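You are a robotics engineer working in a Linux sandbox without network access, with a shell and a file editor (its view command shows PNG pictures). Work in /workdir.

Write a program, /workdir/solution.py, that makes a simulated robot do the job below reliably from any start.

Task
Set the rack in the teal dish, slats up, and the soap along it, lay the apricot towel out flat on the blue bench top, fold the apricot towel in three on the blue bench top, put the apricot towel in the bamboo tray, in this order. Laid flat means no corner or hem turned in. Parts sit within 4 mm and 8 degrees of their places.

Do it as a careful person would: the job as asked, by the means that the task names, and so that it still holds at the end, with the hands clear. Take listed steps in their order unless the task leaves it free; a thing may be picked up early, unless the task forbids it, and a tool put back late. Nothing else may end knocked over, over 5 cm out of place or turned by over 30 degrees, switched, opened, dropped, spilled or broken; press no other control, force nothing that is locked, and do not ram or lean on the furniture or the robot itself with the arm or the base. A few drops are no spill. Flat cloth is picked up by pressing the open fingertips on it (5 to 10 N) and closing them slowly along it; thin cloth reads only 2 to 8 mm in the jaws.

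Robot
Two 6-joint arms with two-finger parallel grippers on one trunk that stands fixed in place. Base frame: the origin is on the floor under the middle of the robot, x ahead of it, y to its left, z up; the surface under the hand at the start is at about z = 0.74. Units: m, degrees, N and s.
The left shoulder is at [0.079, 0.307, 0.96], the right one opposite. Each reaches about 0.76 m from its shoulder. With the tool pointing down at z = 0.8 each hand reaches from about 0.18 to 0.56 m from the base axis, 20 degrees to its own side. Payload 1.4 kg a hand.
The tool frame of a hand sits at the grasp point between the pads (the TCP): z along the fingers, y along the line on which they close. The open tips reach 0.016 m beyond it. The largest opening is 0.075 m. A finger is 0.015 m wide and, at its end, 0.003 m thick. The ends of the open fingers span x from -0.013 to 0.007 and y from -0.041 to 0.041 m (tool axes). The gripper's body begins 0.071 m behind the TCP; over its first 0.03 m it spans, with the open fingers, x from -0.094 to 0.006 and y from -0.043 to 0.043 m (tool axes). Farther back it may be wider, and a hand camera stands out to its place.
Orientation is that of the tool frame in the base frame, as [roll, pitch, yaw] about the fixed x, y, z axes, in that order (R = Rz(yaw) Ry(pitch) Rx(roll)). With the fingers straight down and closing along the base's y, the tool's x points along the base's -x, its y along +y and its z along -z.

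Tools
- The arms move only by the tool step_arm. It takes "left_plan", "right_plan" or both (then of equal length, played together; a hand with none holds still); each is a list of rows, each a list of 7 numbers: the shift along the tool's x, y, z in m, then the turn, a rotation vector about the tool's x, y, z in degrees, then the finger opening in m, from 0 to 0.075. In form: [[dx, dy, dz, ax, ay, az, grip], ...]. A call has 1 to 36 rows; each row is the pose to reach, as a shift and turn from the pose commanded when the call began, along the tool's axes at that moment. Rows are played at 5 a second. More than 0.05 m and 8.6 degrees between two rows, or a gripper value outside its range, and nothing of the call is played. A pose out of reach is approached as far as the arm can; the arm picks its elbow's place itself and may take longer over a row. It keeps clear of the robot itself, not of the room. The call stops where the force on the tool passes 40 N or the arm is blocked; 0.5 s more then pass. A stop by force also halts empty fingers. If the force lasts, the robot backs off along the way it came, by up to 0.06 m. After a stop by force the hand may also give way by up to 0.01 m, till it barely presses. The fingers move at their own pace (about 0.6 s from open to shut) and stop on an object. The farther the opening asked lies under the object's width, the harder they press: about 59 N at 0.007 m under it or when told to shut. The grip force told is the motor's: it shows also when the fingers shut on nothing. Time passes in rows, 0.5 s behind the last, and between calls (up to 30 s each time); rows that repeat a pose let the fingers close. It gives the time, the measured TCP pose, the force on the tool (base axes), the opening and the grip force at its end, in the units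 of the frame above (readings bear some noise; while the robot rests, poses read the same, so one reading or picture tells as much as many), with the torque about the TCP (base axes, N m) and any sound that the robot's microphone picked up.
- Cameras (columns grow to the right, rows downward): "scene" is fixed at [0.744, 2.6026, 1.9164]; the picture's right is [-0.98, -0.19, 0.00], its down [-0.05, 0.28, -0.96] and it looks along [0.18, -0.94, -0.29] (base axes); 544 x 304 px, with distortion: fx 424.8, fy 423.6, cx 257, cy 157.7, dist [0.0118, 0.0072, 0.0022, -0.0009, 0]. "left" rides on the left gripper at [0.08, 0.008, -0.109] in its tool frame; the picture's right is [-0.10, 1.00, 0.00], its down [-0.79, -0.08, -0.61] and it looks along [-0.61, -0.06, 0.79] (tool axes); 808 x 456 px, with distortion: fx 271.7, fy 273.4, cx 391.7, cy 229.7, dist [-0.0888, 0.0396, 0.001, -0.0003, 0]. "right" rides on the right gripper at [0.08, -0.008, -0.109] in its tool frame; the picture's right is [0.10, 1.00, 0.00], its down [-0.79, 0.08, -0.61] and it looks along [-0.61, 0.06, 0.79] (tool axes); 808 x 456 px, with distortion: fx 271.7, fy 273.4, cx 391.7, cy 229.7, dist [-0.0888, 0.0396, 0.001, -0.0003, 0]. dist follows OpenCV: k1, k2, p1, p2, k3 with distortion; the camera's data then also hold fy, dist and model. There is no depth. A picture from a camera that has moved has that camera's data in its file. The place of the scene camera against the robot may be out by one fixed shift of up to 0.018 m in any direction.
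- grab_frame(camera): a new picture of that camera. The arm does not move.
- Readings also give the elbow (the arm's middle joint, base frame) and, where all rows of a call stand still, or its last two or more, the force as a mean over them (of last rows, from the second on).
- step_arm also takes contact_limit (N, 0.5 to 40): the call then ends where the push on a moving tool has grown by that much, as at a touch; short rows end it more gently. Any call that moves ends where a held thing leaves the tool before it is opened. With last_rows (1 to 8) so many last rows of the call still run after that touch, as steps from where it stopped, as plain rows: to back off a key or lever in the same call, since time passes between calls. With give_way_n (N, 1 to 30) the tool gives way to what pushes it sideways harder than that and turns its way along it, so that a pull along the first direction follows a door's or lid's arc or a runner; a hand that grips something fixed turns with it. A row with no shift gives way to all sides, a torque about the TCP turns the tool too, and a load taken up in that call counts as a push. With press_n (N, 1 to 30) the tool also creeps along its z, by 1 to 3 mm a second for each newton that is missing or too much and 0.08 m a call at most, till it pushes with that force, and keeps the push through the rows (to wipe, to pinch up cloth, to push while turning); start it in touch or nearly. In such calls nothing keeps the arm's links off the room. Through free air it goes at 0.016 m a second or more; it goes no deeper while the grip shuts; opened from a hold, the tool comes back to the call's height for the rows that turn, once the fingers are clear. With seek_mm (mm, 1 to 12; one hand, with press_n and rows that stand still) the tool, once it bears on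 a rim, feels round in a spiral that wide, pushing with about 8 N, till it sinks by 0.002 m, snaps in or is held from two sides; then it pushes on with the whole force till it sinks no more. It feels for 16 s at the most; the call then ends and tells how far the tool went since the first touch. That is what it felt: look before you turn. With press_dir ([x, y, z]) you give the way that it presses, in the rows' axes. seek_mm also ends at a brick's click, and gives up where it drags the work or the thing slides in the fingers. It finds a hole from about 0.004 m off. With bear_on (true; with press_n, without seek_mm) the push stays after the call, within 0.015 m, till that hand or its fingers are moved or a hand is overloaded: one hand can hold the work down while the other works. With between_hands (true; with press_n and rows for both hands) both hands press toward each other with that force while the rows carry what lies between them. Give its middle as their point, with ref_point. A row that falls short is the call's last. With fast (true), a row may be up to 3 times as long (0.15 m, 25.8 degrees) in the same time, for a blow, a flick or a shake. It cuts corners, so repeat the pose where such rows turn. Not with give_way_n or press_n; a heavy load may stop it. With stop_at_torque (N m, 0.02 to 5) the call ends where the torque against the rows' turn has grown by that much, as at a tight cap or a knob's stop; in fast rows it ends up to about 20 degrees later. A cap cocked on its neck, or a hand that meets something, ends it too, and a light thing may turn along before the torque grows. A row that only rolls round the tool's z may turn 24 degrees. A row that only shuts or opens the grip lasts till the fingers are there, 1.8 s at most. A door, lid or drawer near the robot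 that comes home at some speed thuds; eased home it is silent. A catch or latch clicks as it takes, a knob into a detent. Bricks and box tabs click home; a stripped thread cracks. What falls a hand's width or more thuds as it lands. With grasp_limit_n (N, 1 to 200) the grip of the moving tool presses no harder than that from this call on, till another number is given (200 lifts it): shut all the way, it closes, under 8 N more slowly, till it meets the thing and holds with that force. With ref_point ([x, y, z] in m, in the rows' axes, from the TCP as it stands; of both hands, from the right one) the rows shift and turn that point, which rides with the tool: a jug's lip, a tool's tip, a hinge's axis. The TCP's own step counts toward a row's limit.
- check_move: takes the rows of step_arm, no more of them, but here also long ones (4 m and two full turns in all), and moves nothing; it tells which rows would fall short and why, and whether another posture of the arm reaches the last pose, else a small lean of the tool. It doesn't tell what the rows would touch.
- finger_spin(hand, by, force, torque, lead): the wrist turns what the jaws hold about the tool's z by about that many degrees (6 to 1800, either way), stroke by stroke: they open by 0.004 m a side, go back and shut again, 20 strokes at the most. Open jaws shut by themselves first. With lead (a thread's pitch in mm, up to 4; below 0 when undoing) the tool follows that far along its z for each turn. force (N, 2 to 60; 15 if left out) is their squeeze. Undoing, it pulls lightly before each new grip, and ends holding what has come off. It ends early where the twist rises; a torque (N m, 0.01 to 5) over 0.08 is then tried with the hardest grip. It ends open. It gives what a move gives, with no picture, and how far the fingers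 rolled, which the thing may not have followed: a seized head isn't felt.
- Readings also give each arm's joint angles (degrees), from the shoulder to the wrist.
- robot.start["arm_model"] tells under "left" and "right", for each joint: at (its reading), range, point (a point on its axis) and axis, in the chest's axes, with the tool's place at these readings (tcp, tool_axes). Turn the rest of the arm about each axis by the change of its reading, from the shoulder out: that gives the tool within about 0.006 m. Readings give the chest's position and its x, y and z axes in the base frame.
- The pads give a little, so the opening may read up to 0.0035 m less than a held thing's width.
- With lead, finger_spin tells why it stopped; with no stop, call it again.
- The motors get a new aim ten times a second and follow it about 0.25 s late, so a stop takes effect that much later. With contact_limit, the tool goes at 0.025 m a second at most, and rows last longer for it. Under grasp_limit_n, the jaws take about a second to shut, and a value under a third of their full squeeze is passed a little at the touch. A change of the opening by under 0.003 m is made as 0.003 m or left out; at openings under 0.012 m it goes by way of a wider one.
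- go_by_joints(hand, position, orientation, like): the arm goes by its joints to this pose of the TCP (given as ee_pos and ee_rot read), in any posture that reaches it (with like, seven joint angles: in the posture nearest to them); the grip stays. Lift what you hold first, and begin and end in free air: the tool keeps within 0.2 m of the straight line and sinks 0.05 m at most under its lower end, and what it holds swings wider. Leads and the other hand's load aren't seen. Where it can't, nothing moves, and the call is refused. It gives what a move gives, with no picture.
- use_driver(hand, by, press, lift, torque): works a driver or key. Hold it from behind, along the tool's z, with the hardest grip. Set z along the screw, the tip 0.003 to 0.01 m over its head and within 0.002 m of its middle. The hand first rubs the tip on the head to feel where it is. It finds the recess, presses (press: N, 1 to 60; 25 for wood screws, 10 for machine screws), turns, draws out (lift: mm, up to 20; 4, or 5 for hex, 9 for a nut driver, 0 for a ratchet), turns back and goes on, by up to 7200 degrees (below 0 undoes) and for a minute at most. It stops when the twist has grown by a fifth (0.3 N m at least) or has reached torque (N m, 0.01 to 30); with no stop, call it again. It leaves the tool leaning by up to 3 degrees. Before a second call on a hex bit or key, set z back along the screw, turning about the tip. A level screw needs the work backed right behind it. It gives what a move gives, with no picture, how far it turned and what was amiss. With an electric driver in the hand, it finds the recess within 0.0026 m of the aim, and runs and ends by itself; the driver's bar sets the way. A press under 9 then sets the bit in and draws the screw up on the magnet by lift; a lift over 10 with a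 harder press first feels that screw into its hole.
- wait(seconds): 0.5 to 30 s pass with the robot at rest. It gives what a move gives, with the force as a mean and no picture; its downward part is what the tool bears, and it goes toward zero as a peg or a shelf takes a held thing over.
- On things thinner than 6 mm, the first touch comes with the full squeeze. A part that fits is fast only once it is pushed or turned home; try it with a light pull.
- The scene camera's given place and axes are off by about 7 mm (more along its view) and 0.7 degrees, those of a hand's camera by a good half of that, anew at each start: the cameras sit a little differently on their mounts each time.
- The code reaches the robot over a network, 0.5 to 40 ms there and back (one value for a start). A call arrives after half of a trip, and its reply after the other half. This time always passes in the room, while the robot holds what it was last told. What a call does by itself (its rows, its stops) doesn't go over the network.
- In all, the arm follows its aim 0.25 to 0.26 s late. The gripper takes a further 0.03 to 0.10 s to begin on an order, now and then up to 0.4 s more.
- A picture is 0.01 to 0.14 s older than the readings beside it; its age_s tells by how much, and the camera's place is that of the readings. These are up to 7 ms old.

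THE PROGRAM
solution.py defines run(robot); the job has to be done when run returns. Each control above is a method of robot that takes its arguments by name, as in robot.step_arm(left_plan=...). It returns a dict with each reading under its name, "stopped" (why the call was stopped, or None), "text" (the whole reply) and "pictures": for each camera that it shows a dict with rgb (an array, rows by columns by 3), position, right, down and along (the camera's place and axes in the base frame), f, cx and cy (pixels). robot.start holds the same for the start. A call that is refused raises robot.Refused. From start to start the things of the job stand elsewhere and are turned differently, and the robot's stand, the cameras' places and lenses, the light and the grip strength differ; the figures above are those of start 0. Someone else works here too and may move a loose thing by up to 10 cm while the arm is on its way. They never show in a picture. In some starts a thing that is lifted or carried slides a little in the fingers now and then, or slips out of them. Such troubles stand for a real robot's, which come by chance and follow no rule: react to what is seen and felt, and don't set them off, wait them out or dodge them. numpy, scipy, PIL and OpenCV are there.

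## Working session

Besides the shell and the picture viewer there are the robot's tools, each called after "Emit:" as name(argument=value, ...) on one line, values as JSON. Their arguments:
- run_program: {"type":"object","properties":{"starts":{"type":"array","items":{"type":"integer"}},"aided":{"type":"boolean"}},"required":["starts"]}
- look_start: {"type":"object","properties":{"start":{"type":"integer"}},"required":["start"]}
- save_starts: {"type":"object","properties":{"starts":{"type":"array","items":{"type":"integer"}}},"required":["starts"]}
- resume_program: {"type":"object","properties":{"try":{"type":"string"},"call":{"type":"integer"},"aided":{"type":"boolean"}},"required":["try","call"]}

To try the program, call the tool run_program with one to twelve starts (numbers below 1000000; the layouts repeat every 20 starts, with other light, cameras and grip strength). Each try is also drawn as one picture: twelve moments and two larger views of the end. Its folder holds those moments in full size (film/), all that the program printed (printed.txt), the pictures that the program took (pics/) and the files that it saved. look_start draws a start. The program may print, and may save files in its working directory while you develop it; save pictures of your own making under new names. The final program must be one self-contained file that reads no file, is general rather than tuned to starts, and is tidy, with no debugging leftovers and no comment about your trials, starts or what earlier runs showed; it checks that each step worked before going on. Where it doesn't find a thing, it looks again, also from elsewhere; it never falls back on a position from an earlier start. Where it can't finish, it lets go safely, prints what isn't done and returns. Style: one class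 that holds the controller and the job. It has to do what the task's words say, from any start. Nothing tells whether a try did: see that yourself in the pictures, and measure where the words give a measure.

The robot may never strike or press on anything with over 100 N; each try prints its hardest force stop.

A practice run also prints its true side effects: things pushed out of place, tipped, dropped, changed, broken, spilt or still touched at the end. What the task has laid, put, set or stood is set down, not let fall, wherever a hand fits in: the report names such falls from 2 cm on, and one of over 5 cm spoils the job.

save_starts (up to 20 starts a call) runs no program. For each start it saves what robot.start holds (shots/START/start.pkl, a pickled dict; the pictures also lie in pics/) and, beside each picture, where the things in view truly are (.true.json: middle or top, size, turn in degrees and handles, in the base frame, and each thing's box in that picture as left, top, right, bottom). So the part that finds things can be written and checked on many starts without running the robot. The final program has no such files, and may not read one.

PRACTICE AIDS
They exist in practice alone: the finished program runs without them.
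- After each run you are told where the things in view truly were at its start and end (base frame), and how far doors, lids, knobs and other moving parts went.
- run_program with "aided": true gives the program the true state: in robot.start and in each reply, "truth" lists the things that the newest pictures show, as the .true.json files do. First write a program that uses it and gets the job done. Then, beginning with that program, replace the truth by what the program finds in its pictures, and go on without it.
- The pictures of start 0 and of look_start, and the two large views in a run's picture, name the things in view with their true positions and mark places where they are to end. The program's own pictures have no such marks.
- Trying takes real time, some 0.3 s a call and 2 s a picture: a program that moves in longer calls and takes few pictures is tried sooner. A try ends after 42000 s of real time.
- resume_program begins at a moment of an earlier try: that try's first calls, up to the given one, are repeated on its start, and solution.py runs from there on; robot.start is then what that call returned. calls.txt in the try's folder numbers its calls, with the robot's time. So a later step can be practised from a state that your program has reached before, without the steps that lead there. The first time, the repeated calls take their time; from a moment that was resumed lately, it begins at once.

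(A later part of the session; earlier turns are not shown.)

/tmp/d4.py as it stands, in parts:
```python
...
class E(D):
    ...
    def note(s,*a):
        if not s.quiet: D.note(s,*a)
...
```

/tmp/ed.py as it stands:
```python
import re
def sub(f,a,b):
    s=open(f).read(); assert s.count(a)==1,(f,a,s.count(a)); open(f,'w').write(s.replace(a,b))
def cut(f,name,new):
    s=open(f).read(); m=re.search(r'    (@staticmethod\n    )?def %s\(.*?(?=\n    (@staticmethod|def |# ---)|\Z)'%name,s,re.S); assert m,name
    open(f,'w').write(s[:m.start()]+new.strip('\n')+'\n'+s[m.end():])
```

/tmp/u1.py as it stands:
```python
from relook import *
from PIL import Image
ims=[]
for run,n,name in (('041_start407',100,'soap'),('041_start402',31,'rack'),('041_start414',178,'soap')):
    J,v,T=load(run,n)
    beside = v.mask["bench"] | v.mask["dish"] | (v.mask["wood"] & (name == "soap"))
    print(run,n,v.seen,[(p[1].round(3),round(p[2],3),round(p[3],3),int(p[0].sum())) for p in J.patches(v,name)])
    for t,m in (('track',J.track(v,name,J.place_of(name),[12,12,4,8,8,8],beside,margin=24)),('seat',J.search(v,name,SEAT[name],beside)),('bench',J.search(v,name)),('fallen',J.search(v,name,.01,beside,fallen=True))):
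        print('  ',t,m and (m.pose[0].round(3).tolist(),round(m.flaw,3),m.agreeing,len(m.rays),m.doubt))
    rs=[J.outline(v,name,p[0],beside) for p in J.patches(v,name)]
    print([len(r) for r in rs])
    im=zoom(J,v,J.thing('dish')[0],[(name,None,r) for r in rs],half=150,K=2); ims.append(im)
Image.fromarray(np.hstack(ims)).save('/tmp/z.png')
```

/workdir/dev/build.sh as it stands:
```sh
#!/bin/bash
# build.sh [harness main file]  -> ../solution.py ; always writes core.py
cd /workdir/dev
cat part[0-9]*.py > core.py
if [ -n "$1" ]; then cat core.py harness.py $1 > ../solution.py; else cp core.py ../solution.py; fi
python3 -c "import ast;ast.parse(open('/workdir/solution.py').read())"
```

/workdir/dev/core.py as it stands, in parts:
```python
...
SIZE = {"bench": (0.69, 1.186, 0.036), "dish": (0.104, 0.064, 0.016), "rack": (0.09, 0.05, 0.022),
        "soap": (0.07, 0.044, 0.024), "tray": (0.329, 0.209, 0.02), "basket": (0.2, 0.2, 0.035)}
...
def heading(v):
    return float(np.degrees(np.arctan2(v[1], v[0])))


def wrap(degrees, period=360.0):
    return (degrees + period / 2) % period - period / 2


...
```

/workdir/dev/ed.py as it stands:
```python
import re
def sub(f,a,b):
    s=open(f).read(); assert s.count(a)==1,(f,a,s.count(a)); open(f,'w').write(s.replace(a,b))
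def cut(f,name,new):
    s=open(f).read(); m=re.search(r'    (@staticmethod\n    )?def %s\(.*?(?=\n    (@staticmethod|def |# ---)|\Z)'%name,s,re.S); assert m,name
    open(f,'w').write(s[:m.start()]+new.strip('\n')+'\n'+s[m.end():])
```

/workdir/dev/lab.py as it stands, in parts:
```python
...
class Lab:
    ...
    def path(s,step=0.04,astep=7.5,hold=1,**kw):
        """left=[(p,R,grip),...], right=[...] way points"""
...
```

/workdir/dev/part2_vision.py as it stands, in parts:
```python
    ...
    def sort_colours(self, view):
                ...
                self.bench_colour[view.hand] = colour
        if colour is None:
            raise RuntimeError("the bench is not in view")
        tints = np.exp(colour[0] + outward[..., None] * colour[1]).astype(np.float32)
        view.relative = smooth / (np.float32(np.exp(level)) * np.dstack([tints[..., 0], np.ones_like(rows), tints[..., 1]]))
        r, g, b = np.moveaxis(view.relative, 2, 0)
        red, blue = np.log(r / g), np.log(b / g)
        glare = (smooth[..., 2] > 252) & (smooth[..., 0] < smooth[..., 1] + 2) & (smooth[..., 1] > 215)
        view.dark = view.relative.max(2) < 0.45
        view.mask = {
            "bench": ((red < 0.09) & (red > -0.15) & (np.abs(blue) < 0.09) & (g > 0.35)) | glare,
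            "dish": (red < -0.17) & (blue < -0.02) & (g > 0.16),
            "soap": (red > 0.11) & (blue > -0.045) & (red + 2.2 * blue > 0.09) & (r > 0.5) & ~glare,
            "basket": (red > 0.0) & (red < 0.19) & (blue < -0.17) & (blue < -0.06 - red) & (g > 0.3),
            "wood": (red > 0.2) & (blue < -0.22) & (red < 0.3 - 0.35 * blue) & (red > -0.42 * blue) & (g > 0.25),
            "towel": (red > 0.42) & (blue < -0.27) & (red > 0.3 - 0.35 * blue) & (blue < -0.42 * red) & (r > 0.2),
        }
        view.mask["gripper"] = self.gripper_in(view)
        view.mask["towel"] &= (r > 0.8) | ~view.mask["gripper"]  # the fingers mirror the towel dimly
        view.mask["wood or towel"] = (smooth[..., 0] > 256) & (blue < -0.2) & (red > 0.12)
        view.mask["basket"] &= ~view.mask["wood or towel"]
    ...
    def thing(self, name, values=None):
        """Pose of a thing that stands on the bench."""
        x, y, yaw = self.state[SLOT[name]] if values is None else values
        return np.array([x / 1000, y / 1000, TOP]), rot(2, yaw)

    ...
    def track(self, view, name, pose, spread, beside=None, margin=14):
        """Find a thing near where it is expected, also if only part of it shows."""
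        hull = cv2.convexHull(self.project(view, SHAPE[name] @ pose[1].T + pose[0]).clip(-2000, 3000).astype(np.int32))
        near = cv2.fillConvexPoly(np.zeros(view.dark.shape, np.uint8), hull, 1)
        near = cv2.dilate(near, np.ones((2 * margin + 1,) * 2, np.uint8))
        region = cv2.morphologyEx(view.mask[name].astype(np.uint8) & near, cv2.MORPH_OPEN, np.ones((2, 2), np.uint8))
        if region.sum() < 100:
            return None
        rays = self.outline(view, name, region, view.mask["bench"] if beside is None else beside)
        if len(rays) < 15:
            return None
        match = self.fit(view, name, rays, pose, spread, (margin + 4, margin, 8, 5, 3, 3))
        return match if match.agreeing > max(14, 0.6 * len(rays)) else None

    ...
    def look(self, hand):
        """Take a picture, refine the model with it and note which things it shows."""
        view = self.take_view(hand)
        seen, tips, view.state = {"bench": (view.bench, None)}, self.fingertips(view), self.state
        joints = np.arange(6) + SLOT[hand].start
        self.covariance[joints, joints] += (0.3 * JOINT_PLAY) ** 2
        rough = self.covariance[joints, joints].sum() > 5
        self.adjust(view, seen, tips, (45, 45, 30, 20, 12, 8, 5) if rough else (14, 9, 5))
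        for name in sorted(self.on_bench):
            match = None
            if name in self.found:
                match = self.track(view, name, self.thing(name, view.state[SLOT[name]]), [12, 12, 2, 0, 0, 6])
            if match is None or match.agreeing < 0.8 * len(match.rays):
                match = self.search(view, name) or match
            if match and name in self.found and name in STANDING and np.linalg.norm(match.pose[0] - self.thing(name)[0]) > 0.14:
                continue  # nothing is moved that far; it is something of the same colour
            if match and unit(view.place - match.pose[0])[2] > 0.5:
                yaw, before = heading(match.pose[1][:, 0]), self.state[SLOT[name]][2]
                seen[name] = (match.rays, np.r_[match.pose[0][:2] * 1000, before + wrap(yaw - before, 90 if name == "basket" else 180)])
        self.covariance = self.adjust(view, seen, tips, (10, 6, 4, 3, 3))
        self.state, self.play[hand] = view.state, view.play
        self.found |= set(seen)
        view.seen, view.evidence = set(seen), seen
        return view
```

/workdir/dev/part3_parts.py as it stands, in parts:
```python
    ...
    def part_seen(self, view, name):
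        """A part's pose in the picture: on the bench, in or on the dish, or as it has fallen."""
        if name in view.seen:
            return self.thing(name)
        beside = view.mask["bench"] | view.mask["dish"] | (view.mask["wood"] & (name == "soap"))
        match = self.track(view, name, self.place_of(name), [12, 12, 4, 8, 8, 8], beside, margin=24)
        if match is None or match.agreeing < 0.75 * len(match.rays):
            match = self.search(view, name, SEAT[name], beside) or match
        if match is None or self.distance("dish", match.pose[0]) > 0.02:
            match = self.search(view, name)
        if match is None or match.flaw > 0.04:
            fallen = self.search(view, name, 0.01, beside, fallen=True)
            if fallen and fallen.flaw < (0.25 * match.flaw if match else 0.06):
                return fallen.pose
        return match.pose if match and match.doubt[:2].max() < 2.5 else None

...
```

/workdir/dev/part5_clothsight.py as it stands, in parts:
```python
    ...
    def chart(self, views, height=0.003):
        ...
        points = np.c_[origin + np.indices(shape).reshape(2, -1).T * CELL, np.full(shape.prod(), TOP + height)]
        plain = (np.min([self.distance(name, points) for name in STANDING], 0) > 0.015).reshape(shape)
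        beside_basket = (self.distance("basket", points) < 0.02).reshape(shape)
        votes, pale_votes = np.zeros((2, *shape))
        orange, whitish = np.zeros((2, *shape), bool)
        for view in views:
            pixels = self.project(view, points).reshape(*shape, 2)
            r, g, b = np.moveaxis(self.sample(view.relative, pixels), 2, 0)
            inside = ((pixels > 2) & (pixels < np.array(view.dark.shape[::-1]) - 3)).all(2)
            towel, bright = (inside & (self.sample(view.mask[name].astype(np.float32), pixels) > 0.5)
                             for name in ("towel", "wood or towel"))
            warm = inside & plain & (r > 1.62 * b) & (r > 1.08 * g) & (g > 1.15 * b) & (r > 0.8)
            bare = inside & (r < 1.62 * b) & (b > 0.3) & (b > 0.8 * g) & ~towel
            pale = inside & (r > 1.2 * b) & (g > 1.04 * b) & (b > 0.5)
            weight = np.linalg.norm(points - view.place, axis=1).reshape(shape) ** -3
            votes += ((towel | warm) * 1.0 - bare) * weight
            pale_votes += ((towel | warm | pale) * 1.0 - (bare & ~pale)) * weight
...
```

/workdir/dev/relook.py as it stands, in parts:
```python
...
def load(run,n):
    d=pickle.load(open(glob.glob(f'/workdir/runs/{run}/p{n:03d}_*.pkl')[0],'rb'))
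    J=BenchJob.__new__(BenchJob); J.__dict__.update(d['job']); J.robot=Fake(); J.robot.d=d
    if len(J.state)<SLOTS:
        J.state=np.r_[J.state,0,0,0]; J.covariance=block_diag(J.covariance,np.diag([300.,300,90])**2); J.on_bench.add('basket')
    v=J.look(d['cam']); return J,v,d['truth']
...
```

View /tmp/z.png

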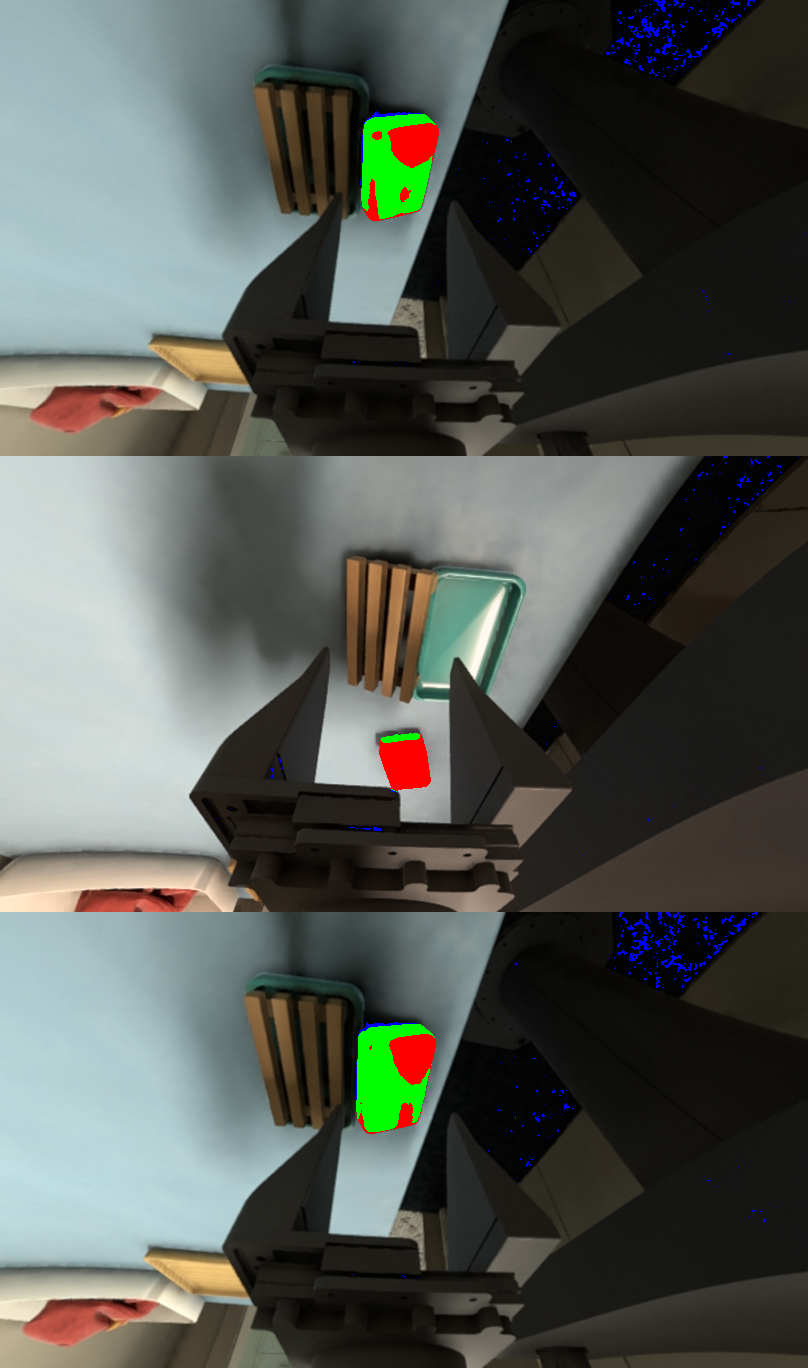

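```bash
cd /workdir/dev; export PYTHONPATH=$PYTHONPATH:.; cat > /tmp/u3.py <<'E'
from relook import *
import re,os,sys
from multiprocessing import Pool
N=dict(dish='teal soap dish', rack='slatted soap rack', soap='lavender guest soap')
def one(a):
    run,n=a; J,v,T=load(run,n); out=[]
    name='soap'
    if N[name] not in T or 'dish' not in J.found: return out
    if T[N[name]]['centre'][2]>0.782 or min(J.grip.values())==0: return out
    v.seen.discard(name)
    p=J.part_seen(v,name); t=T[N[name]]
    if p is None: return [(run,n,None)]
    e=(p[0]+p[1][:,2]*SIZE[name][2]/2-J.thing('dish')[0]-[0,0,.008]-(np.array(t['centre'])-T[N['dish']]['centre']))*1e3
    return [(run,n,e,t['tilt'],np.degrees(np.arccos(min(1,abs(p[1][2,2])))),wrap(heading(p[1][:,0])-t['yaw'],180),float(np.linalg.norm(v.place-p[0])),t['centre'][2])]
if __name__=='__main__':
    jobs=[]
    for d in sorted(glob.glob('/workdir/runs/04[01]*')+glob.glob('/workdir/runs/037_start3*')):
        jobs+=[(os.path.basename(d),int(os.path.basename(f)[1:4])) for f in sorted(glob.glob(d+'/p0[0-9][0-9]_[lr]*'))[6:]]
    R=sum(Pool(4).map(one,jobs),[])
    print(len(R),'none',sum(r[2] is None for r in R))
    for tag,sel in (('bench near',lambda r:r[7]<.76 and r[6]<.22),('bench far',lambda r:r[7]<.76 and r[6]>=.22),('seated near',lambda r:r[7]>.77 and r[6]<.22)):
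        G=[r for r in R if r[2] is not None and sel(r)]
        E=np.array([np.hypot(*r[2][:2]) for r in G]); print(tag,len(G),np.percentile(E,[50,90,100]).round(2).tolist(),np.percentile([abs(r[3]-r[4]) for r in G],[50,90,100]).round(1).tolist())
E
nproc; time python3 /tmp/u3.py; sed -i 's/(red + 2.2 \* blue > 0.09) & (r > 0.5)/(red + 2.2 * blue > 0.09) \& (r > 0.3)/' part2_vision.py; sed -i 's/if match else 0.06)/if match else 0.1)/' part3_parts.py; ./build.sh; grep -n '"soap": (red' core.py; python3 /tmp/u3.py
```

```text
2
251 none 84
bench near 30 [0.92, 1.68, 2.0] [0.0, 0.0, 180.0]
bench far 85 [1.61, 13.88, 489.11] [0.0, 8.2, 180.0]
seated near 22 [0.81, 1.65, 2.19] [2.2, 4.4, 5.3]
456:            "soap": (red > 0.11) & (blue > -0.045) & (red + 2.2 * blue > 0.09) & (r > 0.3) & ~glare,
251 none 71
bench near 31 [0.88, 1.65, 2.1] [0.0, 0.0, 180.0]
bench far 97 [1.4, 9.25, 489.12] [0.0, 3.1, 180.0]
seated near 22 [0.74, 1.44, 2.2] [1.9, 4.6, 4.9]
real	0m35.470s
user	1m7.421s
sys	0m1.846s
```

```bash
cd /workdir/dev; cat > clean.sh <<'E'
#!/bin/bash
cd /workdir/dev; ./build.sh; grep -v '^ *self\.note(' core.py > ../solution.py
python3 - <<'P'
import ast,re
s=open('/workdir/solution.py').read(); t=ast.parse(s)
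assert 'note(' not in s
names=[n.name for n in ast.walk(t) if isinstance(n,ast.FunctionDef)]
for n in names:
    if len(re.findall(r'\b'+n+r'\b',s))<2: print('unused def',n)
for n in t.body:
    if isinstance(n,ast.Assign):
        for x in ast.walk(n.targets[0]):
            if isinstance(x,ast.Name) and len(re.findall(r'\b'+x.id+r'\b',s))<2: print('unused const',x.id)
for f in ast.walk(t):
    if isinstance(f,ast.FunctionDef):
        st={x.id for x in ast.walk(f) if isinstance(x,ast.Name) and isinstance(x.ctx,ast.Store)}|{a.arg for a in f.args.args}
        ld={x.id for x in ast.walk(f) if isinstance(x,ast.Name) and isinstance(x.ctx,ast.Load)}
        if st-ld-{'_','self'}: print('unused var',f.name,st-ld-{'_','self'})
for a in set(re.findall(r'(?:view|self)\.(\w+)',s)):
    if len(re.findall(r'\b'+a+r'\b',s))<2: print('lone attr',a)
print(len(s.splitlines()),'lines; longest',max(map(len,s.splitlines())))
P
E
chmod +x clean.sh; ./clean.sh; export PYTHONPATH=$PYTHONPATH:.; cat /tmp/d4.py | head -40; cat /tmp/d6.py | head -40
```

```text
unused def __init__
lone attr evidence
1912 lines; longest 147
import sys; sys.path.insert(0,'/tmp')
from d1 import *
class E(D):
    quiet=True
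    def note(s,*a):
        if not s.quiet: D.note(s,*a)
    def chart(s,v,h=0): return None
    def corners_in(s,c,b=0): return []
    def inspect(s,m,d,h=0):
        try: BenchJob.inspect(s,m,d,h)
        except AttributeError: pass
    @staticmethod
    def measure(c): return None
for s in [int(a) for a in sys.argv[2:]] or range(20):
    J,T=layout(s,E); J.quiet=sys.argv[1]=='q'; site=J.site(); t=flat(site); print('layout',s,site[:2])
    J.inspect(t.middle,.26); J.rows=0
    J.fold(t); print('  sim',J.rows/5,'gap %.3f'%J.worst)
import sys; sys.path.insert(0,'/tmp')
from dry import *
class E(D):
    def note(s,*a): pass
    def chart(s,v,h=0): return SimpleNamespace(cloth=None)
    def cells(s,*a): return np.zeros(3)
    def edge_near(s,c,p,o): return p
    def width(s,h): return .008
    def measure(s,c): return None
    def part_seen(s,v,n): return s.place_of(n)
for s in [int(a) for a in sys.argv[1:]] or range(20):
    J,T=layout(s,E); site=J.site(); side=-1 if site[1]>0 else 1
    stack=J.free_spot((TOWEL[0]/3+.02,TOWEL[1]+.02),-15*side,(.56,-.02*side)); a=rot(2,-15*side)
    print('layout',s,stack[:2],J.thing('tray')[0][:2],round(wrap(heading(J.thing('tray')[1][:,0]),180)))
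    J.put_in_tray(SimpleNamespace(middle=stack,ahead=a[:,0],across=a[:,1],span=.282)); J.check_parts(); J.park(HANDS)
```

```bash
cd /workdir/dev; export PYTHONPATH=$PYTHONPATH:.; grep -n "dark" part*.py; python3 - <<'E'
from ed import *
sub('part2_vision.py','view.seen, view.evidence = set(seen), seen','view.seen = set(seen)')
sub('part2_vision.py','        view.dark = view.relative.max(2) < 0.45\n','')
sub('part2_vision.py','np.zeros(view.dark.shape, np.uint8)','np.zeros(view.relative.shape[:2], np.uint8)')
sub('part5_clothsight.py','np.array(view.dark.shape[::-1])','np.array(view.relative.shape[1::-1])')
E
./clean.sh; python3 /tmp/u1.py | cut -c1-200; timeout 400 python3 /tmp/d4.py q 8 11 2>&1 | tail; timeout 100 python3 /tmp/d6.py 8 2>&1 | tail -5; cp ../solution.py /workdir/dev/clean42.py
```

```text
part2_vision.py:102:        view.dark = view.relative.max(2) < 0.45
part2_vision.py:281:        near = cv2.fillConvexPoly(np.zeros(view.dark.shape, np.uint8), hull, 1)
part5_clothsight.py:27:            inside = ((pixels > 2) & (pixels < np.array(view.dark.shape[::-1]) - 3)).all(2)
unused def __init__
1911 lines; longest 147
041_start407 100 {'bench', 'dish'} [(array([ 0.4, -0. ]), 0.089, 0.046, 6802)]
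   track None
   seat ([0.379, -0.035, 0.752], np.float64(0.294), 68, 83, array([1.2, 0.5, 1.7, 0. , 0. , 0.7]))
   bench ([0.378, -0.033, 0.748], np.float64(0.264), 65, 79, array([1.3, 0.6, 1.9, 0. , 0. , 0.7]))
   fallen ([0.382, -0.03, 0.747], np.float64(0.009), 83, 83, array([1.6, 1.4, 1.7, 2.5, 2.4, 2.2]))
[83]
041_start402 31 {'bench', 'soap'} [(array([ 0.3, -0.1]), 0.107, 0.055, 7863), (array([0.5, 0.6]), 0.212, 0.058, 368)]
   track None
   seat None
   bench None
   fallen ([0.326, -0.091, 0.754], np.float64(0.061), 60, 60, array([0.9, 0.9, 1.2, 1.8, 0.9, 0.5]))
[60, 0]
041_start414 178 {'bench'} []
   track None
   seat None
   bench None
   fallen None
[]
layout 8 [ 0.47  -0.077]
  sim 57.4 gap 0.062
layout 11 [0.52  0.121]
  sim 60.3 gap 0.023
    astray = self.rack_astray(view, soap)
  File "/workdir/dev/core.py", line 1022, in rack_astray
    if "dish" not in view.seen or np.linalg.norm((view.tool[0] - place)[:2]) > 0.05:
                     ^^^^^^^^^
AttributeError: 'NoneType' object has no attribute 'seen'
```

Emit:
run_program(starts=[508,509,510,511,512,513,514,515,516,517,518,519], aided=false)

```text
start 508: the program ran to its end; ended at 961 s after 544 calls; force stops 0; side effects: none; picture: runs/042_start508/film.png
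truly, at the start (base frame, m): teal soap dish middle [0.404, -0.127, 0.748], turned -80.0 degrees; slatted soap rack middle [0.401, -0.27, 0.751], turned -75.0 degrees; lavender guest soap middle [0.417, 0.038, 0.752], turned -66.0 degrees; apricot towel middle [0.505, -0.445, 0.76], its own corners [[0.408, -0.356, 0.769], [0.418, -0.536, 0.747], [0.594, -0.537, 0.782], [0.592, -0.347, 0.747]], 30% lying open; guest tray top [0.53, 0.359, 0.745], turned -86.0 degrees; bamboo tray middle [0.53, 0.359, 0.75], turned -86.0 degrees; towel basket middle [0.507, -0.445, 0.757], turned -87.0 degrees
truly, at the end (base frame, m): teal soap dish middle [0.404, -0.127, 0.748], turned -80.0 degrees; slatted soap rack middle [0.404, -0.128, 0.755], turned 102.0 degrees; lavender guest soap middle [0.402, -0.128, 0.778], turned 100.0 degrees; apricot towel middle [0.522, 0.352, 0.757], its own corners [[0.638, 0.245, 0.76], [0.389, 0.28, 0.748], [0.422, 0.414, 0.748], [0.642, 0.387, 0.748]], 36% lying open; blue bench top top [0.678, 0.02, 0.74], turned -90.0 degrees; guest tray top [0.53, 0.359, 0.745], turned -86.0 degrees; towel basket middle [0.507, -0.445, 0.757], turned -87.0 degrees; bamboo tray middle [0.53, 0.359, 0.75], turned -86.0 degrees

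start 509: the program ran to its end; ended at 667 s after 402 calls; force stops 0; side effects: none; picture: runs/042_start509/film.png
truly, at the start (base frame, m): teal soap dish middle [0.348, -0.137, 0.748], turned -114.0 degrees; slatted soap rack middle [0.359, -0.252, 0.751], turned -176.0 degrees; lavender guest soap middle [0.352, 0.005, 0.752], turned 96.0 degrees; apricot towel middle [0.419, -0.434, 0.76], its own corners [[0.351, -0.321, 0.769], [0.31, -0.497, 0.747], [0.479, -0.547, 0.782], [0.529, -0.364, 0.747]], 31% lying open; blue bench top top [0.628, 0.02, 0.74], turned -90.0 degrees; guest tray top [0.474, 0.36, 0.745], turned -98.0 degrees; towel basket middle [0.421, -0.434, 0.757], turned -103.0 degrees; bamboo tray middle [0.474, 0.36, 0.75], turned -98.0 degrees
truly, at the end (base frame, m): teal soap dish middle [0.348, -0.137, 0.748], turned -114.0 degrees; slatted soap rack middle [0.347, -0.137, 0.755], turned -112.0 degrees; lavender guest soap middle [0.347, -0.138, 0.778], turned 66.0 degrees; apricot towel middle [0.455, 0.348, 0.755], its own corners [[0.358, 0.451, 0.748], [0.603, 0.371, 0.75], [0.553, 0.246, 0.77], [0.306, 0.332, 0.763]], 34% lying open; blue bench top top [0.628, 0.02, 0.74], turned -90.0 degrees; guest tray top [0.474, 0.36, 0.745], turned -98.0 degrees; towel basket middle [0.421, -0.434, 0.757], turned -103.0 degrees; bamboo tray middle [0.474, 0.36, 0.75], turned -98.0 degrees

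start 510: the program ran to its end; ended at 426 s after 270 calls; force stops 0; side effects: none; picture: runs/042_start510/film.png
truly, at the start (base frame, m): teal soap dish middle [0.379, -0.026, 0.748], turned -168.0 degrees; slatted soap rack middle [0.371, -0.13, 0.751], turned -88.0 degrees; lavender guest soap middle [0.331, 0.102, 0.752], turned 20.0 degrees; apricot towel middle [0.414, -0.331, 0.76], its own corners [[0.314, -0.246, 0.769], [0.331, -0.426, 0.747], [0.506, -0.42, 0.782], [0.497, -0.23, 0.747]], 31% lying open; blue bench top top [0.628, 0.12, 0.74], turned -90.0 degrees; guest tray top [0.465, 0.474, 0.745], turned -88.0 degrees; towel basket middle [0.416, -0.331, 0.757], turned -85.0 degrees; bamboo tray middle [0.465, 0.474, 0.75], turned -88.0 degrees
truly, at the end (base frame, m): teal soap dish middle [0.38, -0.029, 0.748], turned -169.0 degrees; slatted soap rack middle [0.381, -0.028, 0.755], turned -169.0 degrees; lavender guest soap middle [0.382, -0.031, 0.778], turned 9.0 degrees; apricot towel middle [0.452, 0.485, 0.756], its own corners [[0.337, 0.396, 0.748], [0.594, 0.434, 0.763], [0.578, 0.55, 0.748], [0.35, 0.489, 0.748]], 34% lying open; blue bench top top [0.628, 0.12, 0.74], turned -90.0 degrees; guest tray top [0.465, 0.474, 0.745], turned -88.0 degrees; towel basket middle [0.416, -0.331, 0.757], turned -85.0 degrees; bamboo tray middle [0.465, 0.474, 0.75], turned -88.0 degrees

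start 511: the program ran to its end; ended at 1740 s after 1006 calls; force stops 0; side effects: none; picture: runs/042_start511/film.png
truly, at the start (base frame, m): teal soap dish middle [0.431, 0.084, 0.748], turned 41.0 degrees; slatted soap rack middle [0.416, -0.059, 0.751], turned 56.0 degrees; lavender guest soap middle [0.392, 0.199, 0.752], turned 64.0 degrees; apricot towel middle [0.481, -0.249, 0.76], its own corners [[0.397, -0.148, 0.769], [0.382, -0.328, 0.747], [0.556, -0.353, 0.782], [0.58, -0.164, 0.747]], 31% lying open; blue bench top top [0.678, 0.22, 0.74], turned -90.0 degrees; guest tray top [0.531, 0.622, 0.745], turned -89.0 degrees; towel basket middle [0.483, -0.249, 0.757], turned -95.0 degrees
truly, at the end (base frame, m): teal soap dish middle [0.431, 0.084, 0.748], turned 41.0 degrees; slatted soap rack middle [0.432, 0.086, 0.755], turned 42.0 degrees; lavender guest soap middle [0.433, 0.085, 0.778], turned 42.0 degrees; apricot towel middle [0.611, 0.133, 0.761], its own corners [[0.643, 0.186, 0.773], [0.716, 0.159, 0.772], [0.487, 0.13, 0.743], [0.565, 0.051, 0.743]], 27% lying open; blue bench top top [0.678, 0.22, 0.74], turned -90.0 degrees; guest tray top [0.531, 0.622, 0.745], turned -89.0 degrees; towel basket middle [0.483, -0.249, 0.757], turned -95.0 degrees; bamboo tray middle [0.531, 0.622, 0.75], turned -89.0 degrees
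Stopped: the towel would not lie flat. Not done: the towel laid flat, the towel folded, the towel in the tray.

start 512: the program ran to its end; ended at 212 s after 177 calls; force stops 0; side effects: none; picture: runs/042_start512/film.png
truly, at the start (base frame, m): teal soap dish middle [0.344, -0.023, 0.748], turned -26.0 degrees; slatted soap rack middle [0.303, -0.146, 0.751], turned -63.0 degrees; lavender guest soap middle [0.313, 0.091, 0.752], turned -64.0 degrees; apricot towel middle [0.378, -0.333, 0.76], its own corners [[0.297, -0.229, 0.769], [0.276, -0.408, 0.747], [0.449, -0.438, 0.782], [0.479, -0.251, 0.747]], 31% lying open; blue bench top top [0.578, 0.12, 0.74], turned -90.0 degrees; guest tray top [0.426, 0.503, 0.745], turned -85.0 degrees; towel basket middle [0.38, -0.333, 0.757], turned -97.0 degrees
truly, at the end (base frame, m): teal soap dish middle [0.344, -0.023, 0.748], turned -26.0 degrees; slatted soap rack middle [0.346, -0.025, 0.755], turned 154.0 degrees; lavender guest soap middle [0.335, 0.051, 0.765], turned -137.0 degrees; apricot towel middle [0.378, -0.333, 0.76], its own corners [[0.297, -0.229, 0.769], [0.276, -0.408, 0.747], [0.449, -0.438, 0.782], [0.479, -0.251, 0.747]], 31% lying open; blue bench top top [0.578, 0.12, 0.74], turned -90.0 degrees; guest tray top [0.426, 0.503, 0.745], turned -85.0 degrees; towel basket middle [0.38, -0.333, 0.757], turned -97.0 degrees; bamboo tray middle [0.426, 0.503, 0.75], turned -85.0 degrees
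Stopped: the soap would not sit in its place. Not done: the soap on the rack, the towel laid flat, the towel folded, the towel in the tray.

start 513: the program ran to its end; ended at 760 s after 451 calls; force stops 0; side effects: none; picture: runs/042_start513/film.png
truly, at the start (base frame, m): teal soap dish middle [0.446, 0.017, 0.748], turned -115.0 degrees; slatted soap rack middle [0.422, -0.111, 0.751], turned -101.0 degrees; lavender guest soap middle [0.403, 0.165, 0.752], turned 28.0 degrees; apricot towel middle [0.517, -0.284, 0.76], its own corners [[0.433, -0.182, 0.769], [0.418, -0.362, 0.747], [0.592, -0.387, 0.782], [0.616, -0.199, 0.747]], 32% lying open; blue bench top top [0.678, 0.17, 0.74], turned -90.0 degrees; guest tray top [0.511, 0.501, 0.745], turned -89.0 degrees; towel basket middle [0.519, -0.284, 0.757], turned -95.0 degrees
truly, at the end (base frame, m): teal soap dish middle [0.444, 0.018, 0.748], turned -116.0 degrees; slatted soap rack middle [0.445, 0.018, 0.755], turned -115.0 degrees; lavender guest soap middle [0.443, 0.017, 0.778], turned 63.0 degrees; apricot towel middle [0.5, 0.491, 0.755], its own corners [[0.614, 0.39, 0.762], [0.359, 0.435, 0.756], [0.406, 0.565, 0.748], [0.64, 0.535, 0.749]], 36% lying open; blue bench top top [0.678, 0.17, 0.74], turned -90.0 degrees; guest tray top [0.511, 0.501, 0.745], turned -89.0 degrees; bamboo tray middle [0.511, 0.501, 0.75], turned -89.0 degrees; towel basket middle [0.519, -0.284, 0.757], turned -95.0 degrees

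start 514: the program ran to its end; ended at 1347 s after 728 calls; force stops 0; side effects: none; picture: runs/042_start514/film.png
truly, at the start (base frame, m): teal soap dish middle [0.28, -0.088, 0.748], turned 174.0 degrees; slatted soap rack middle [0.262, -0.233, 0.751], turned -97.0 degrees; lavender guest soap middle [0.215, 0.04, 0.752], turned 75.0 degrees; apricot towel middle [0.415, -0.284, 0.76], its own corners [[0.314, -0.199, 0.769], [0.332, -0.379, 0.747], [0.508, -0.372, 0.782], [0.497, -0.182, 0.747]], 31% lying open; blue bench top top [0.528, 0.07, 0.74], turned -90.0 degrees; guest tray top [0.379, 0.476, 0.745], turned -95.0 degrees; towel basket middle [0.417, -0.284, 0.757], turned -84.0 degrees
truly, at the end (base frame, m): teal soap dish middle [0.28, -0.088, 0.748], turned 174.0 degrees; slatted soap rack middle [0.282, -0.087, 0.755], turned 174.0 degrees; lavender guest soap middle [0.281, -0.087, 0.778], turned -7.0 degrees; apricot towel middle [0.362, 0.481, 0.758], its own corners [[0.259, 0.562, 0.754], [0.466, 0.488, 0.748], [0.478, 0.413, 0.755], [0.237, 0.414, 0.751]], 34% lying open; blue bench top top [0.528, 0.07, 0.74], turned -90.0 degrees; guest tray top [0.379, 0.476, 0.745], turned -95.0 degrees; bamboo tray middle [0.379, 0.476, 0.75], turned -95.0 degrees; towel basket middle [0.417, -0.284, 0.757], turned -84.0 degrees

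start 515: the program ran to its end; ended at 644 s after 432 calls; force stops 0; side effects: none; picture: runs/042_start515/film.png
truly, at the start (base frame, m): teal soap dish middle [0.446, -0.112, 0.748], turned -163.0 degrees; slatted soap rack middle [0.419, -0.248, 0.751], turned -66.0 degrees; lavender guest soap middle [0.4, -0.003, 0.752], turned -18.0 degrees; apricot towel middle [0.479, -0.44, 0.76], its own corners [[0.388, -0.346, 0.769], [0.387, -0.526, 0.747], [0.563, -0.537, 0.782], [0.571, -0.347, 0.747]], 31% lying open; blue bench top top [0.678, 0.02, 0.74], turned -90.0 degrees; guest tray top [0.523, 0.386, 0.745], turned -86.0 degrees; towel basket middle [0.482, -0.44, 0.757], turned -90.0 degrees
truly, at the end (base frame, m): teal soap dish middle [0.446, -0.112, 0.748], turned -163.0 degrees; slatted soap rack middle [0.444, -0.112, 0.755], turned 17.0 degrees; lavender guest soap middle [0.446, -0.113, 0.778], turned 16.0 degrees; apricot towel middle [0.509, 0.384, 0.755], its own corners [[0.653, 0.311, 0.748], [0.396, 0.302, 0.756], [0.373, 0.433, 0.749], [0.631, 0.422, 0.748]], 37% lying open; blue bench top top [0.678, 0.02, 0.74], turned -90.0 degrees; guest tray top [0.523, 0.386, 0.745], turned -86.0 degrees; towel basket middle [0.482, -0.44, 0.757], turned -90.0 degrees; bamboo tray middle [0.523, 0.386, 0.75], turned -86.0 degrees

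start 516: the program ran to its end; ended at 1105 s after 638 calls; force stops 0; side effects: none; picture: runs/042_start516/film.png
truly, at the start (base frame, m): teal soap dish middle [0.425, 0.071, 0.748], turned -166.0 degrees; slatted soap rack middle [0.421, -0.135, 0.751], turned 114.0 degrees; lavender guest soap middle [0.422, 0.184, 0.752], turned -92.0 degrees; apricot towel middle [0.594, -0.265, 0.76], its own corners [[0.485, -0.192, 0.769], [0.522, -0.369, 0.747], [0.696, -0.343, 0.782], [0.665, -0.156, 0.747]], 31% lying open; blue bench top top [0.678, 0.17, 0.74], turned -90.0 degrees; guest tray top [0.515, 0.531, 0.745], turned -93.0 degrees
truly, at the end (base frame, m): teal soap dish middle [0.425, 0.072, 0.748], turned -166.0 degrees; slatted soap rack middle [0.426, 0.072, 0.755], turned -166.0 degrees; lavender guest soap middle [0.426, 0.073, 0.778], turned 14.0 degrees; apricot towel middle [0.516, 0.524, 0.756], its own corners [[0.638, 0.435, 0.759], [0.378, 0.452, 0.748], [0.418, 0.598, 0.748], [0.645, 0.555, 0.748]], 37% lying open; blue bench top top [0.678, 0.17, 0.74], turned -90.0 degrees; guest tray top [0.515, 0.531, 0.745], turned -93.0 degrees; bamboo tray middle [0.515, 0.531, 0.75], turned -93.0 degrees; towel basket middle [0.597, -0.27, 0.757], turned -80.0 degrees

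start 517: the program ran to its end; ended at 1064 s after 596 calls; force stops 0; side effects: none; picture: runs/042_start517/film.png
truly, at the start (base frame, m): teal soap dish middle [0.354, -0.065, 0.748], turned -102.0 degrees; slatted soap rack middle [0.368, -0.199, 0.751], turned 0.0 degrees; lavender guest soap middle [0.386, 0.113, 0.752], turned 161.0 degrees; apricot towel middle [0.534, -0.303, 0.76], its own corners [[0.446, -0.205, 0.769], [0.438, -0.385, 0.747], [0.613, -0.403, 0.782], [0.629, -0.214, 0.747]], 31% lying open; blue bench top top [0.628, 0.12, 0.74], turned -90.0 degrees; guest tray top [0.472, 0.47, 0.745], turned -96.0 degrees; bamboo tray middle [0.472, 0.47, 0.75], turned -96.0 degrees; towel basket middle [0.536, -0.303, 0.757], turned -93.0 degrees
truly, at the end (base frame, m): teal soap dish middle [0.354, -0.065, 0.748], turned -102.0 degrees; slatted soap rack middle [0.353, -0.066, 0.755], turned 79.0 degrees; lavender guest soap middle [0.353, -0.066, 0.778], turned 79.0 degrees; apricot towel middle [0.467, 0.476, 0.754], its own corners [[0.612, 0.379, 0.748], [0.36, 0.396, 0.748], [0.332, 0.535, 0.749], [0.563, 0.531, 0.748]], 40% lying open; blue bench top top [0.628, 0.12, 0.74], turned -90.0 degrees; guest tray top [0.472, 0.47, 0.745], turned -96.0 degrees; bamboo tray middle [0.472, 0.47, 0.75], turned -96.0 degrees; towel basket middle [0.537, -0.305, 0.757], turned -92.0 degrees

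start 518: the program ran to its end; ended at 487 s after 312 calls; force stops 0; side effects: none; picture: runs/042_start518/film.png
truly, at the start (base frame, m): teal soap dish middle [0.359, -0.096, 0.748], turned -111.0 degrees; slatted soap rack middle [0.371, -0.255, 0.751], turned -87.0 degrees; lavender guest soap middle [0.378, 0.049, 0.752], turned -96.0 degrees; apricot towel middle [0.545, -0.362, 0.76], its own corners [[0.434, -0.291, 0.769], [0.474, -0.466, 0.747], [0.648, -0.437, 0.782], [0.613, -0.25, 0.747]], 31% lying open; blue bench top top [0.628, 0.02, 0.74], turned -90.0 degrees; guest tray top [0.477, 0.397, 0.745], turned -95.0 degrees; towel basket middle [0.547, -0.361, 0.757], turned -77.0 degrees
truly, at the end (base frame, m): teal soap dish middle [0.359, -0.096, 0.748], turned -111.0 degrees; slatted soap rack middle [0.359, -0.097, 0.755], turned -111.0 degrees; lavender guest soap middle [0.358, -0.096, 0.778], turned -111.0 degrees; apricot towel middle [0.463, 0.386, 0.755], its own corners [[0.366, 0.491, 0.748], [0.598, 0.403, 0.748], [0.564, 0.282, 0.763], [0.324, 0.37, 0.763]], 35% lying open; blue bench top top [0.628, 0.02, 0.74], turned -90.0 degrees; guest tray top [0.477, 0.397, 0.745], turned -95.0 degrees; bamboo tray middle [0.477, 0.397, 0.75], turned -95.0 degrees; towel basket middle [0.547, -0.361, 0.757], turned -77.0 degrees

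start 519: the program ran to its end; ended at 1708 s after 983 calls; force stops 0; side effects: none; picture: runs/042_start519/film.png
truly, at the start (base frame, m): teal soap dish middle [0.436, 0.048, 0.748], turned -112.0 degrees; slatted soap rack middle [0.41, -0.111, 0.751], turned 78.0 degrees; lavender guest soap middle [0.439, 0.161, 0.752], turned 177.0 degrees; apricot towel middle [0.48, -0.293, 0.76], its own corners [[0.378, -0.211, 0.769], [0.399, -0.39, 0.747], [0.575, -0.38, 0.782], [0.56, -0.19, 0.747]], 31% lying open; blue bench top top [0.678, 0.17, 0.74], turned -90.0 degrees; guest tray top [0.535, 0.554, 0.745], turned -86.0 degrees; towel basket middle [0.482, -0.293, 0.757], turned -83.0 degrees; bamboo tray middle [0.535, 0.554, 0.75], turned -86.0 degrees
truly, at the end (base frame, m): teal soap dish middle [0.436, 0.048, 0.748], turned -112.0 degrees; slatted soap rack middle [0.435, 0.047, 0.755], turned 69.0 degrees; lavender guest soap middle [0.437, 0.048, 0.778], turned 69.0 degrees; apricot towel middle [0.643, 0.095, 0.744], its own corners [[0.771, -0.13, 0.747], [0.512, -0.124, 0.744], [0.522, 0.309, 0.747], [0.757, 0.319, 0.743]], 97% lying open; blue bench top top [0.678, 0.17, 0.74], turned -90.0 degrees; guest tray top [0.535, 0.554, 0.745], turned -86.0 degrees; towel basket middle [0.482, -0.293, 0.757], turned -83.0 degrees; bamboo tray middle [0.535, 0.554, 0.75], turned -86.0 degrees
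Stopped: the towel would not lie flat. Not done: the towel laid flat, the towel folded, the towel in the tray.
```

```bash
cd /workdir/runs; ls 042_start511; ls 042_start511/pics | head -5; ls 042_start511/pics | wc -l; head -c 1500 042_start511/calls.txt; cat 042_start511/pics/$(ls 042_start511/pics | grep json | sed -n 10p); du -sh 042_start511; df -h /workdir | tail -1
```

```text
calls.txt
film
film.png
pics
printed.txt
solution.py
000_left.json
000_left.png
000_right.json
000_right.png
000_scene.json
562
1 1.5 s step_arm
2 1.5 s grab_frame
3 1.6 s grab_frame
4 1.8 s grab_frame
5 2.0 s grab_frame
6 4.7 s step_arm
7 4.7 s grab_frame
8 4.9 s grab_frame
9 8.4 s step_arm
10 8.4 s grab_frame
11 8.5 s grab_frame
12 10.8 s step_arm
13 12.8 s step_arm
14 13.9 s step_arm
15 13.9 s grab_frame
16 15.0 s step_arm
17 16.3 s step_arm
18 17.1 s step_arm
19 17.8 s step_arm
20 18.6 s step_arm
21 19.3 s step_arm
22 22.4 s step_arm
23 23.4 s step_arm
24 25.3 s step_arm
25 25.4 s grab_frame
26 26.4 s step_arm
27 26.4 s grab_frame
28 27.3 s step_arm
29 28.0 s step_arm
30 28.8 s step_arm
31 29.5 s step_arm
32 30.4 s step_arm
33 31.1 s step_arm
34 31.8 s step_arm
35 32.6 s step_arm
36 33.3 s step_arm
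37 34.1 s step_arm
38 34.1 s grab_frame
39 34.9 s step_arm
40 35.7 s step_arm
41 36.4 s step_arm
42 36.5 s grab_frame
43 37.9 s step_arm
44 39.8 s step_arm
45 39.9 s grab_frame
46 40.7 s step_arm
47 42.1 s step_arm
48 43.2 s step_arm
49 43.2 s grab_frame
50 44.3 s step_arm
51 45.0 s step_arm
52 45.8 s step_arm
53 47.4 s step_arm
54 48.1 s step_arm
55 48.8 s step_arm
56 49.6 s step_arm
57 50.4 s step_arm
58 53.0 s step_arm
59 53.9 s step_arm
60 55.6 s step_arm
61 55.7 s grab_frame
62 56.5 s step_arm
63 56.5 s grab_frame
64 57.4 s step_arm
65 58.1 s step_arm
66 58.9 s step_arm
67 59.8 s step_arm
68 60.5 s step_arm
69 61.3 s step_arm
70 62.0 s step_arm
71 62.1 s grab_frame
72 62.9 s step_arm
73 63.7 s step_arm
74 64.5 s step_arm
75 65.2 s step_arm
76 65.2 s grab_frame
77 66.1 s step_arm
78 67.0 s step_arm
{"position": [0.286, 0.1793, 1.0287], "right": [-0.2098, 0.9777, -0.005], "down": [0.7396, 0.162, 0.6532], "along": [0.6395, 0.1333, -0.7572], "f": 271.7, "cx": 391.7, "cy": 229.7, "fy": 273.4, "dist": [-0.0888, 0.0396, 0.001, -0.0003, 0], "model": "radial", "age_s": 0.125}133M	042_start511
/dev/vda        252G  8.7G   73G  11% /
```

View /workdir/runs/042_start511/film.png

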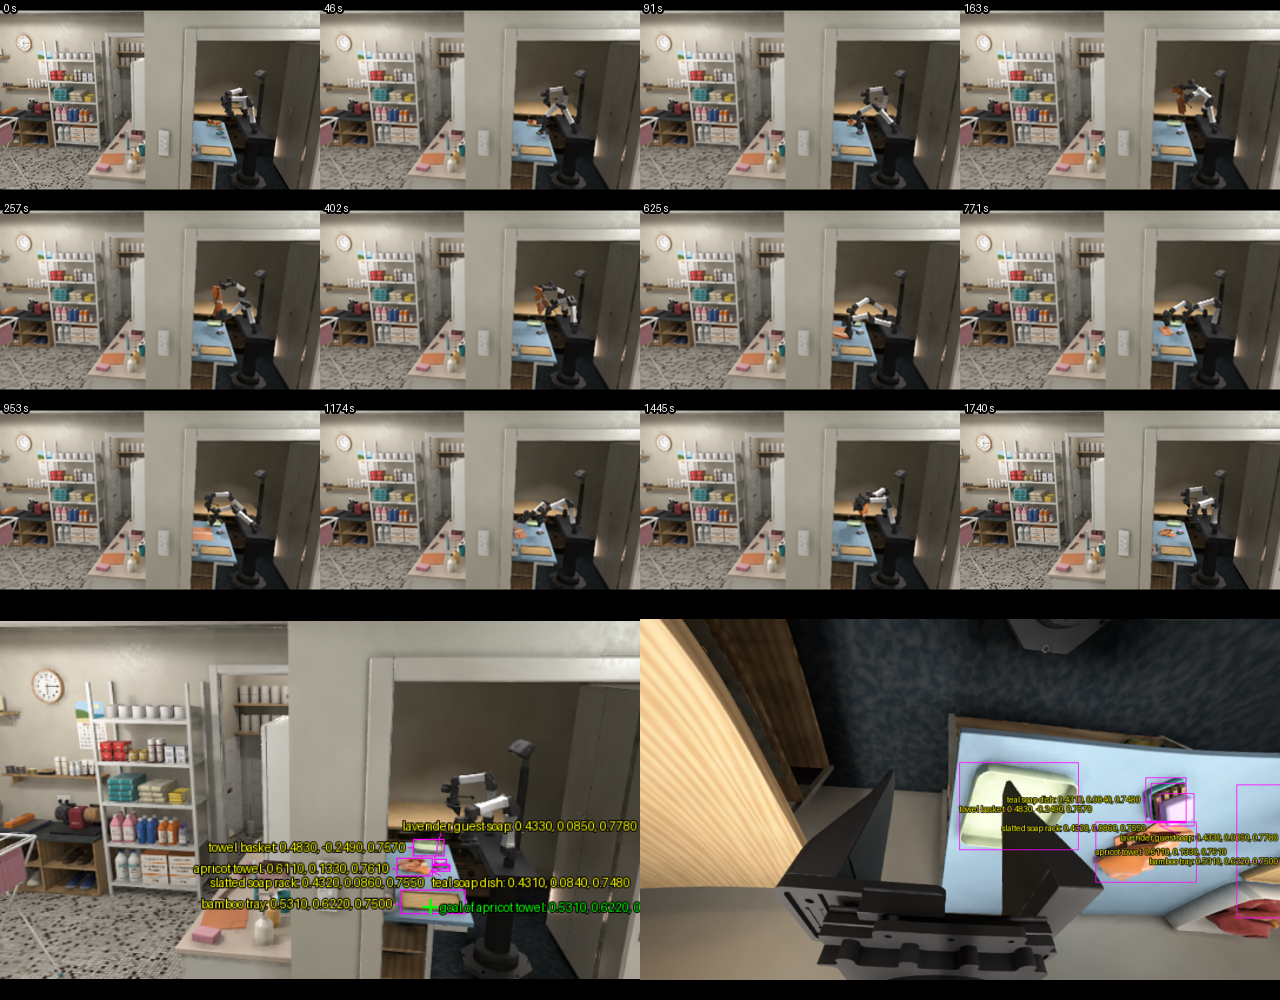

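```bash
cd /workdir/dev; cat > cs.py <<'E'
"""cs.py run cols width lo hi [step | list]: contact sheet of a clean run's pictures"""
import sys,glob,os,json,cv2,numpy as np
def pics(run):
    d='/workdir/runs/'+run
    calls=[l.split() for l in open(d+'/calls.txt')]
    g=[(int(c[0]),float(c[1])) for c in calls if c[3]=='grab_frame']
    return d,calls,g,sorted(glob.glob(d+'/pics/*.png'),key=lambda f:int(os.path.basename(f).split('_')[0]))
if __name__=='__main__':
    d,calls,g,F=pics(sys.argv[1]); cols,w=int(sys.argv[2]),int(sys.argv[3]); lo,hi=int(sys.argv[4]),int(sys.argv[5]); st=int(sys.argv[6]) if len(sys.argv)>6 else 1
    F=[f for f in F if not os.path.basename(f).startswith('000')]; ims=[]
    for f,(n,t) in list(zip(F,g)):
        if lo<=n<=hi:
            im=cv2.resize(cv2.imread(f)[::-1,::-1],(w,w*456//808),interpolation=cv2.INTER_AREA)
            cv2.putText(im,f"{n} {os.path.basename(f).split('_')[1][0]} {t:.0f}s",(3,13),0,.45,(0,255,255),1); ims.append(im)
    ims=ims[::st]; ims+=[ims[0]*0]*(-len(ims)%cols)
    cv2.imwrite('/tmp/z.png',np.vstack([np.hstack(ims[i:i+cols]) for i in range(0,len(ims),cols)])); print(len(F),len(g),len(ims))
E
ls ../runs/042_start512/pics | sed -n 5,14p; python3 cs.py 042_start512 6 300 40 177
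```

```text
000_scene.json
000_scene.png
002_left.json
002_left.png
003_right.json
003_right.png
004_left.json
004_left.png
005_right.json
005_right.png
59 59 48
```

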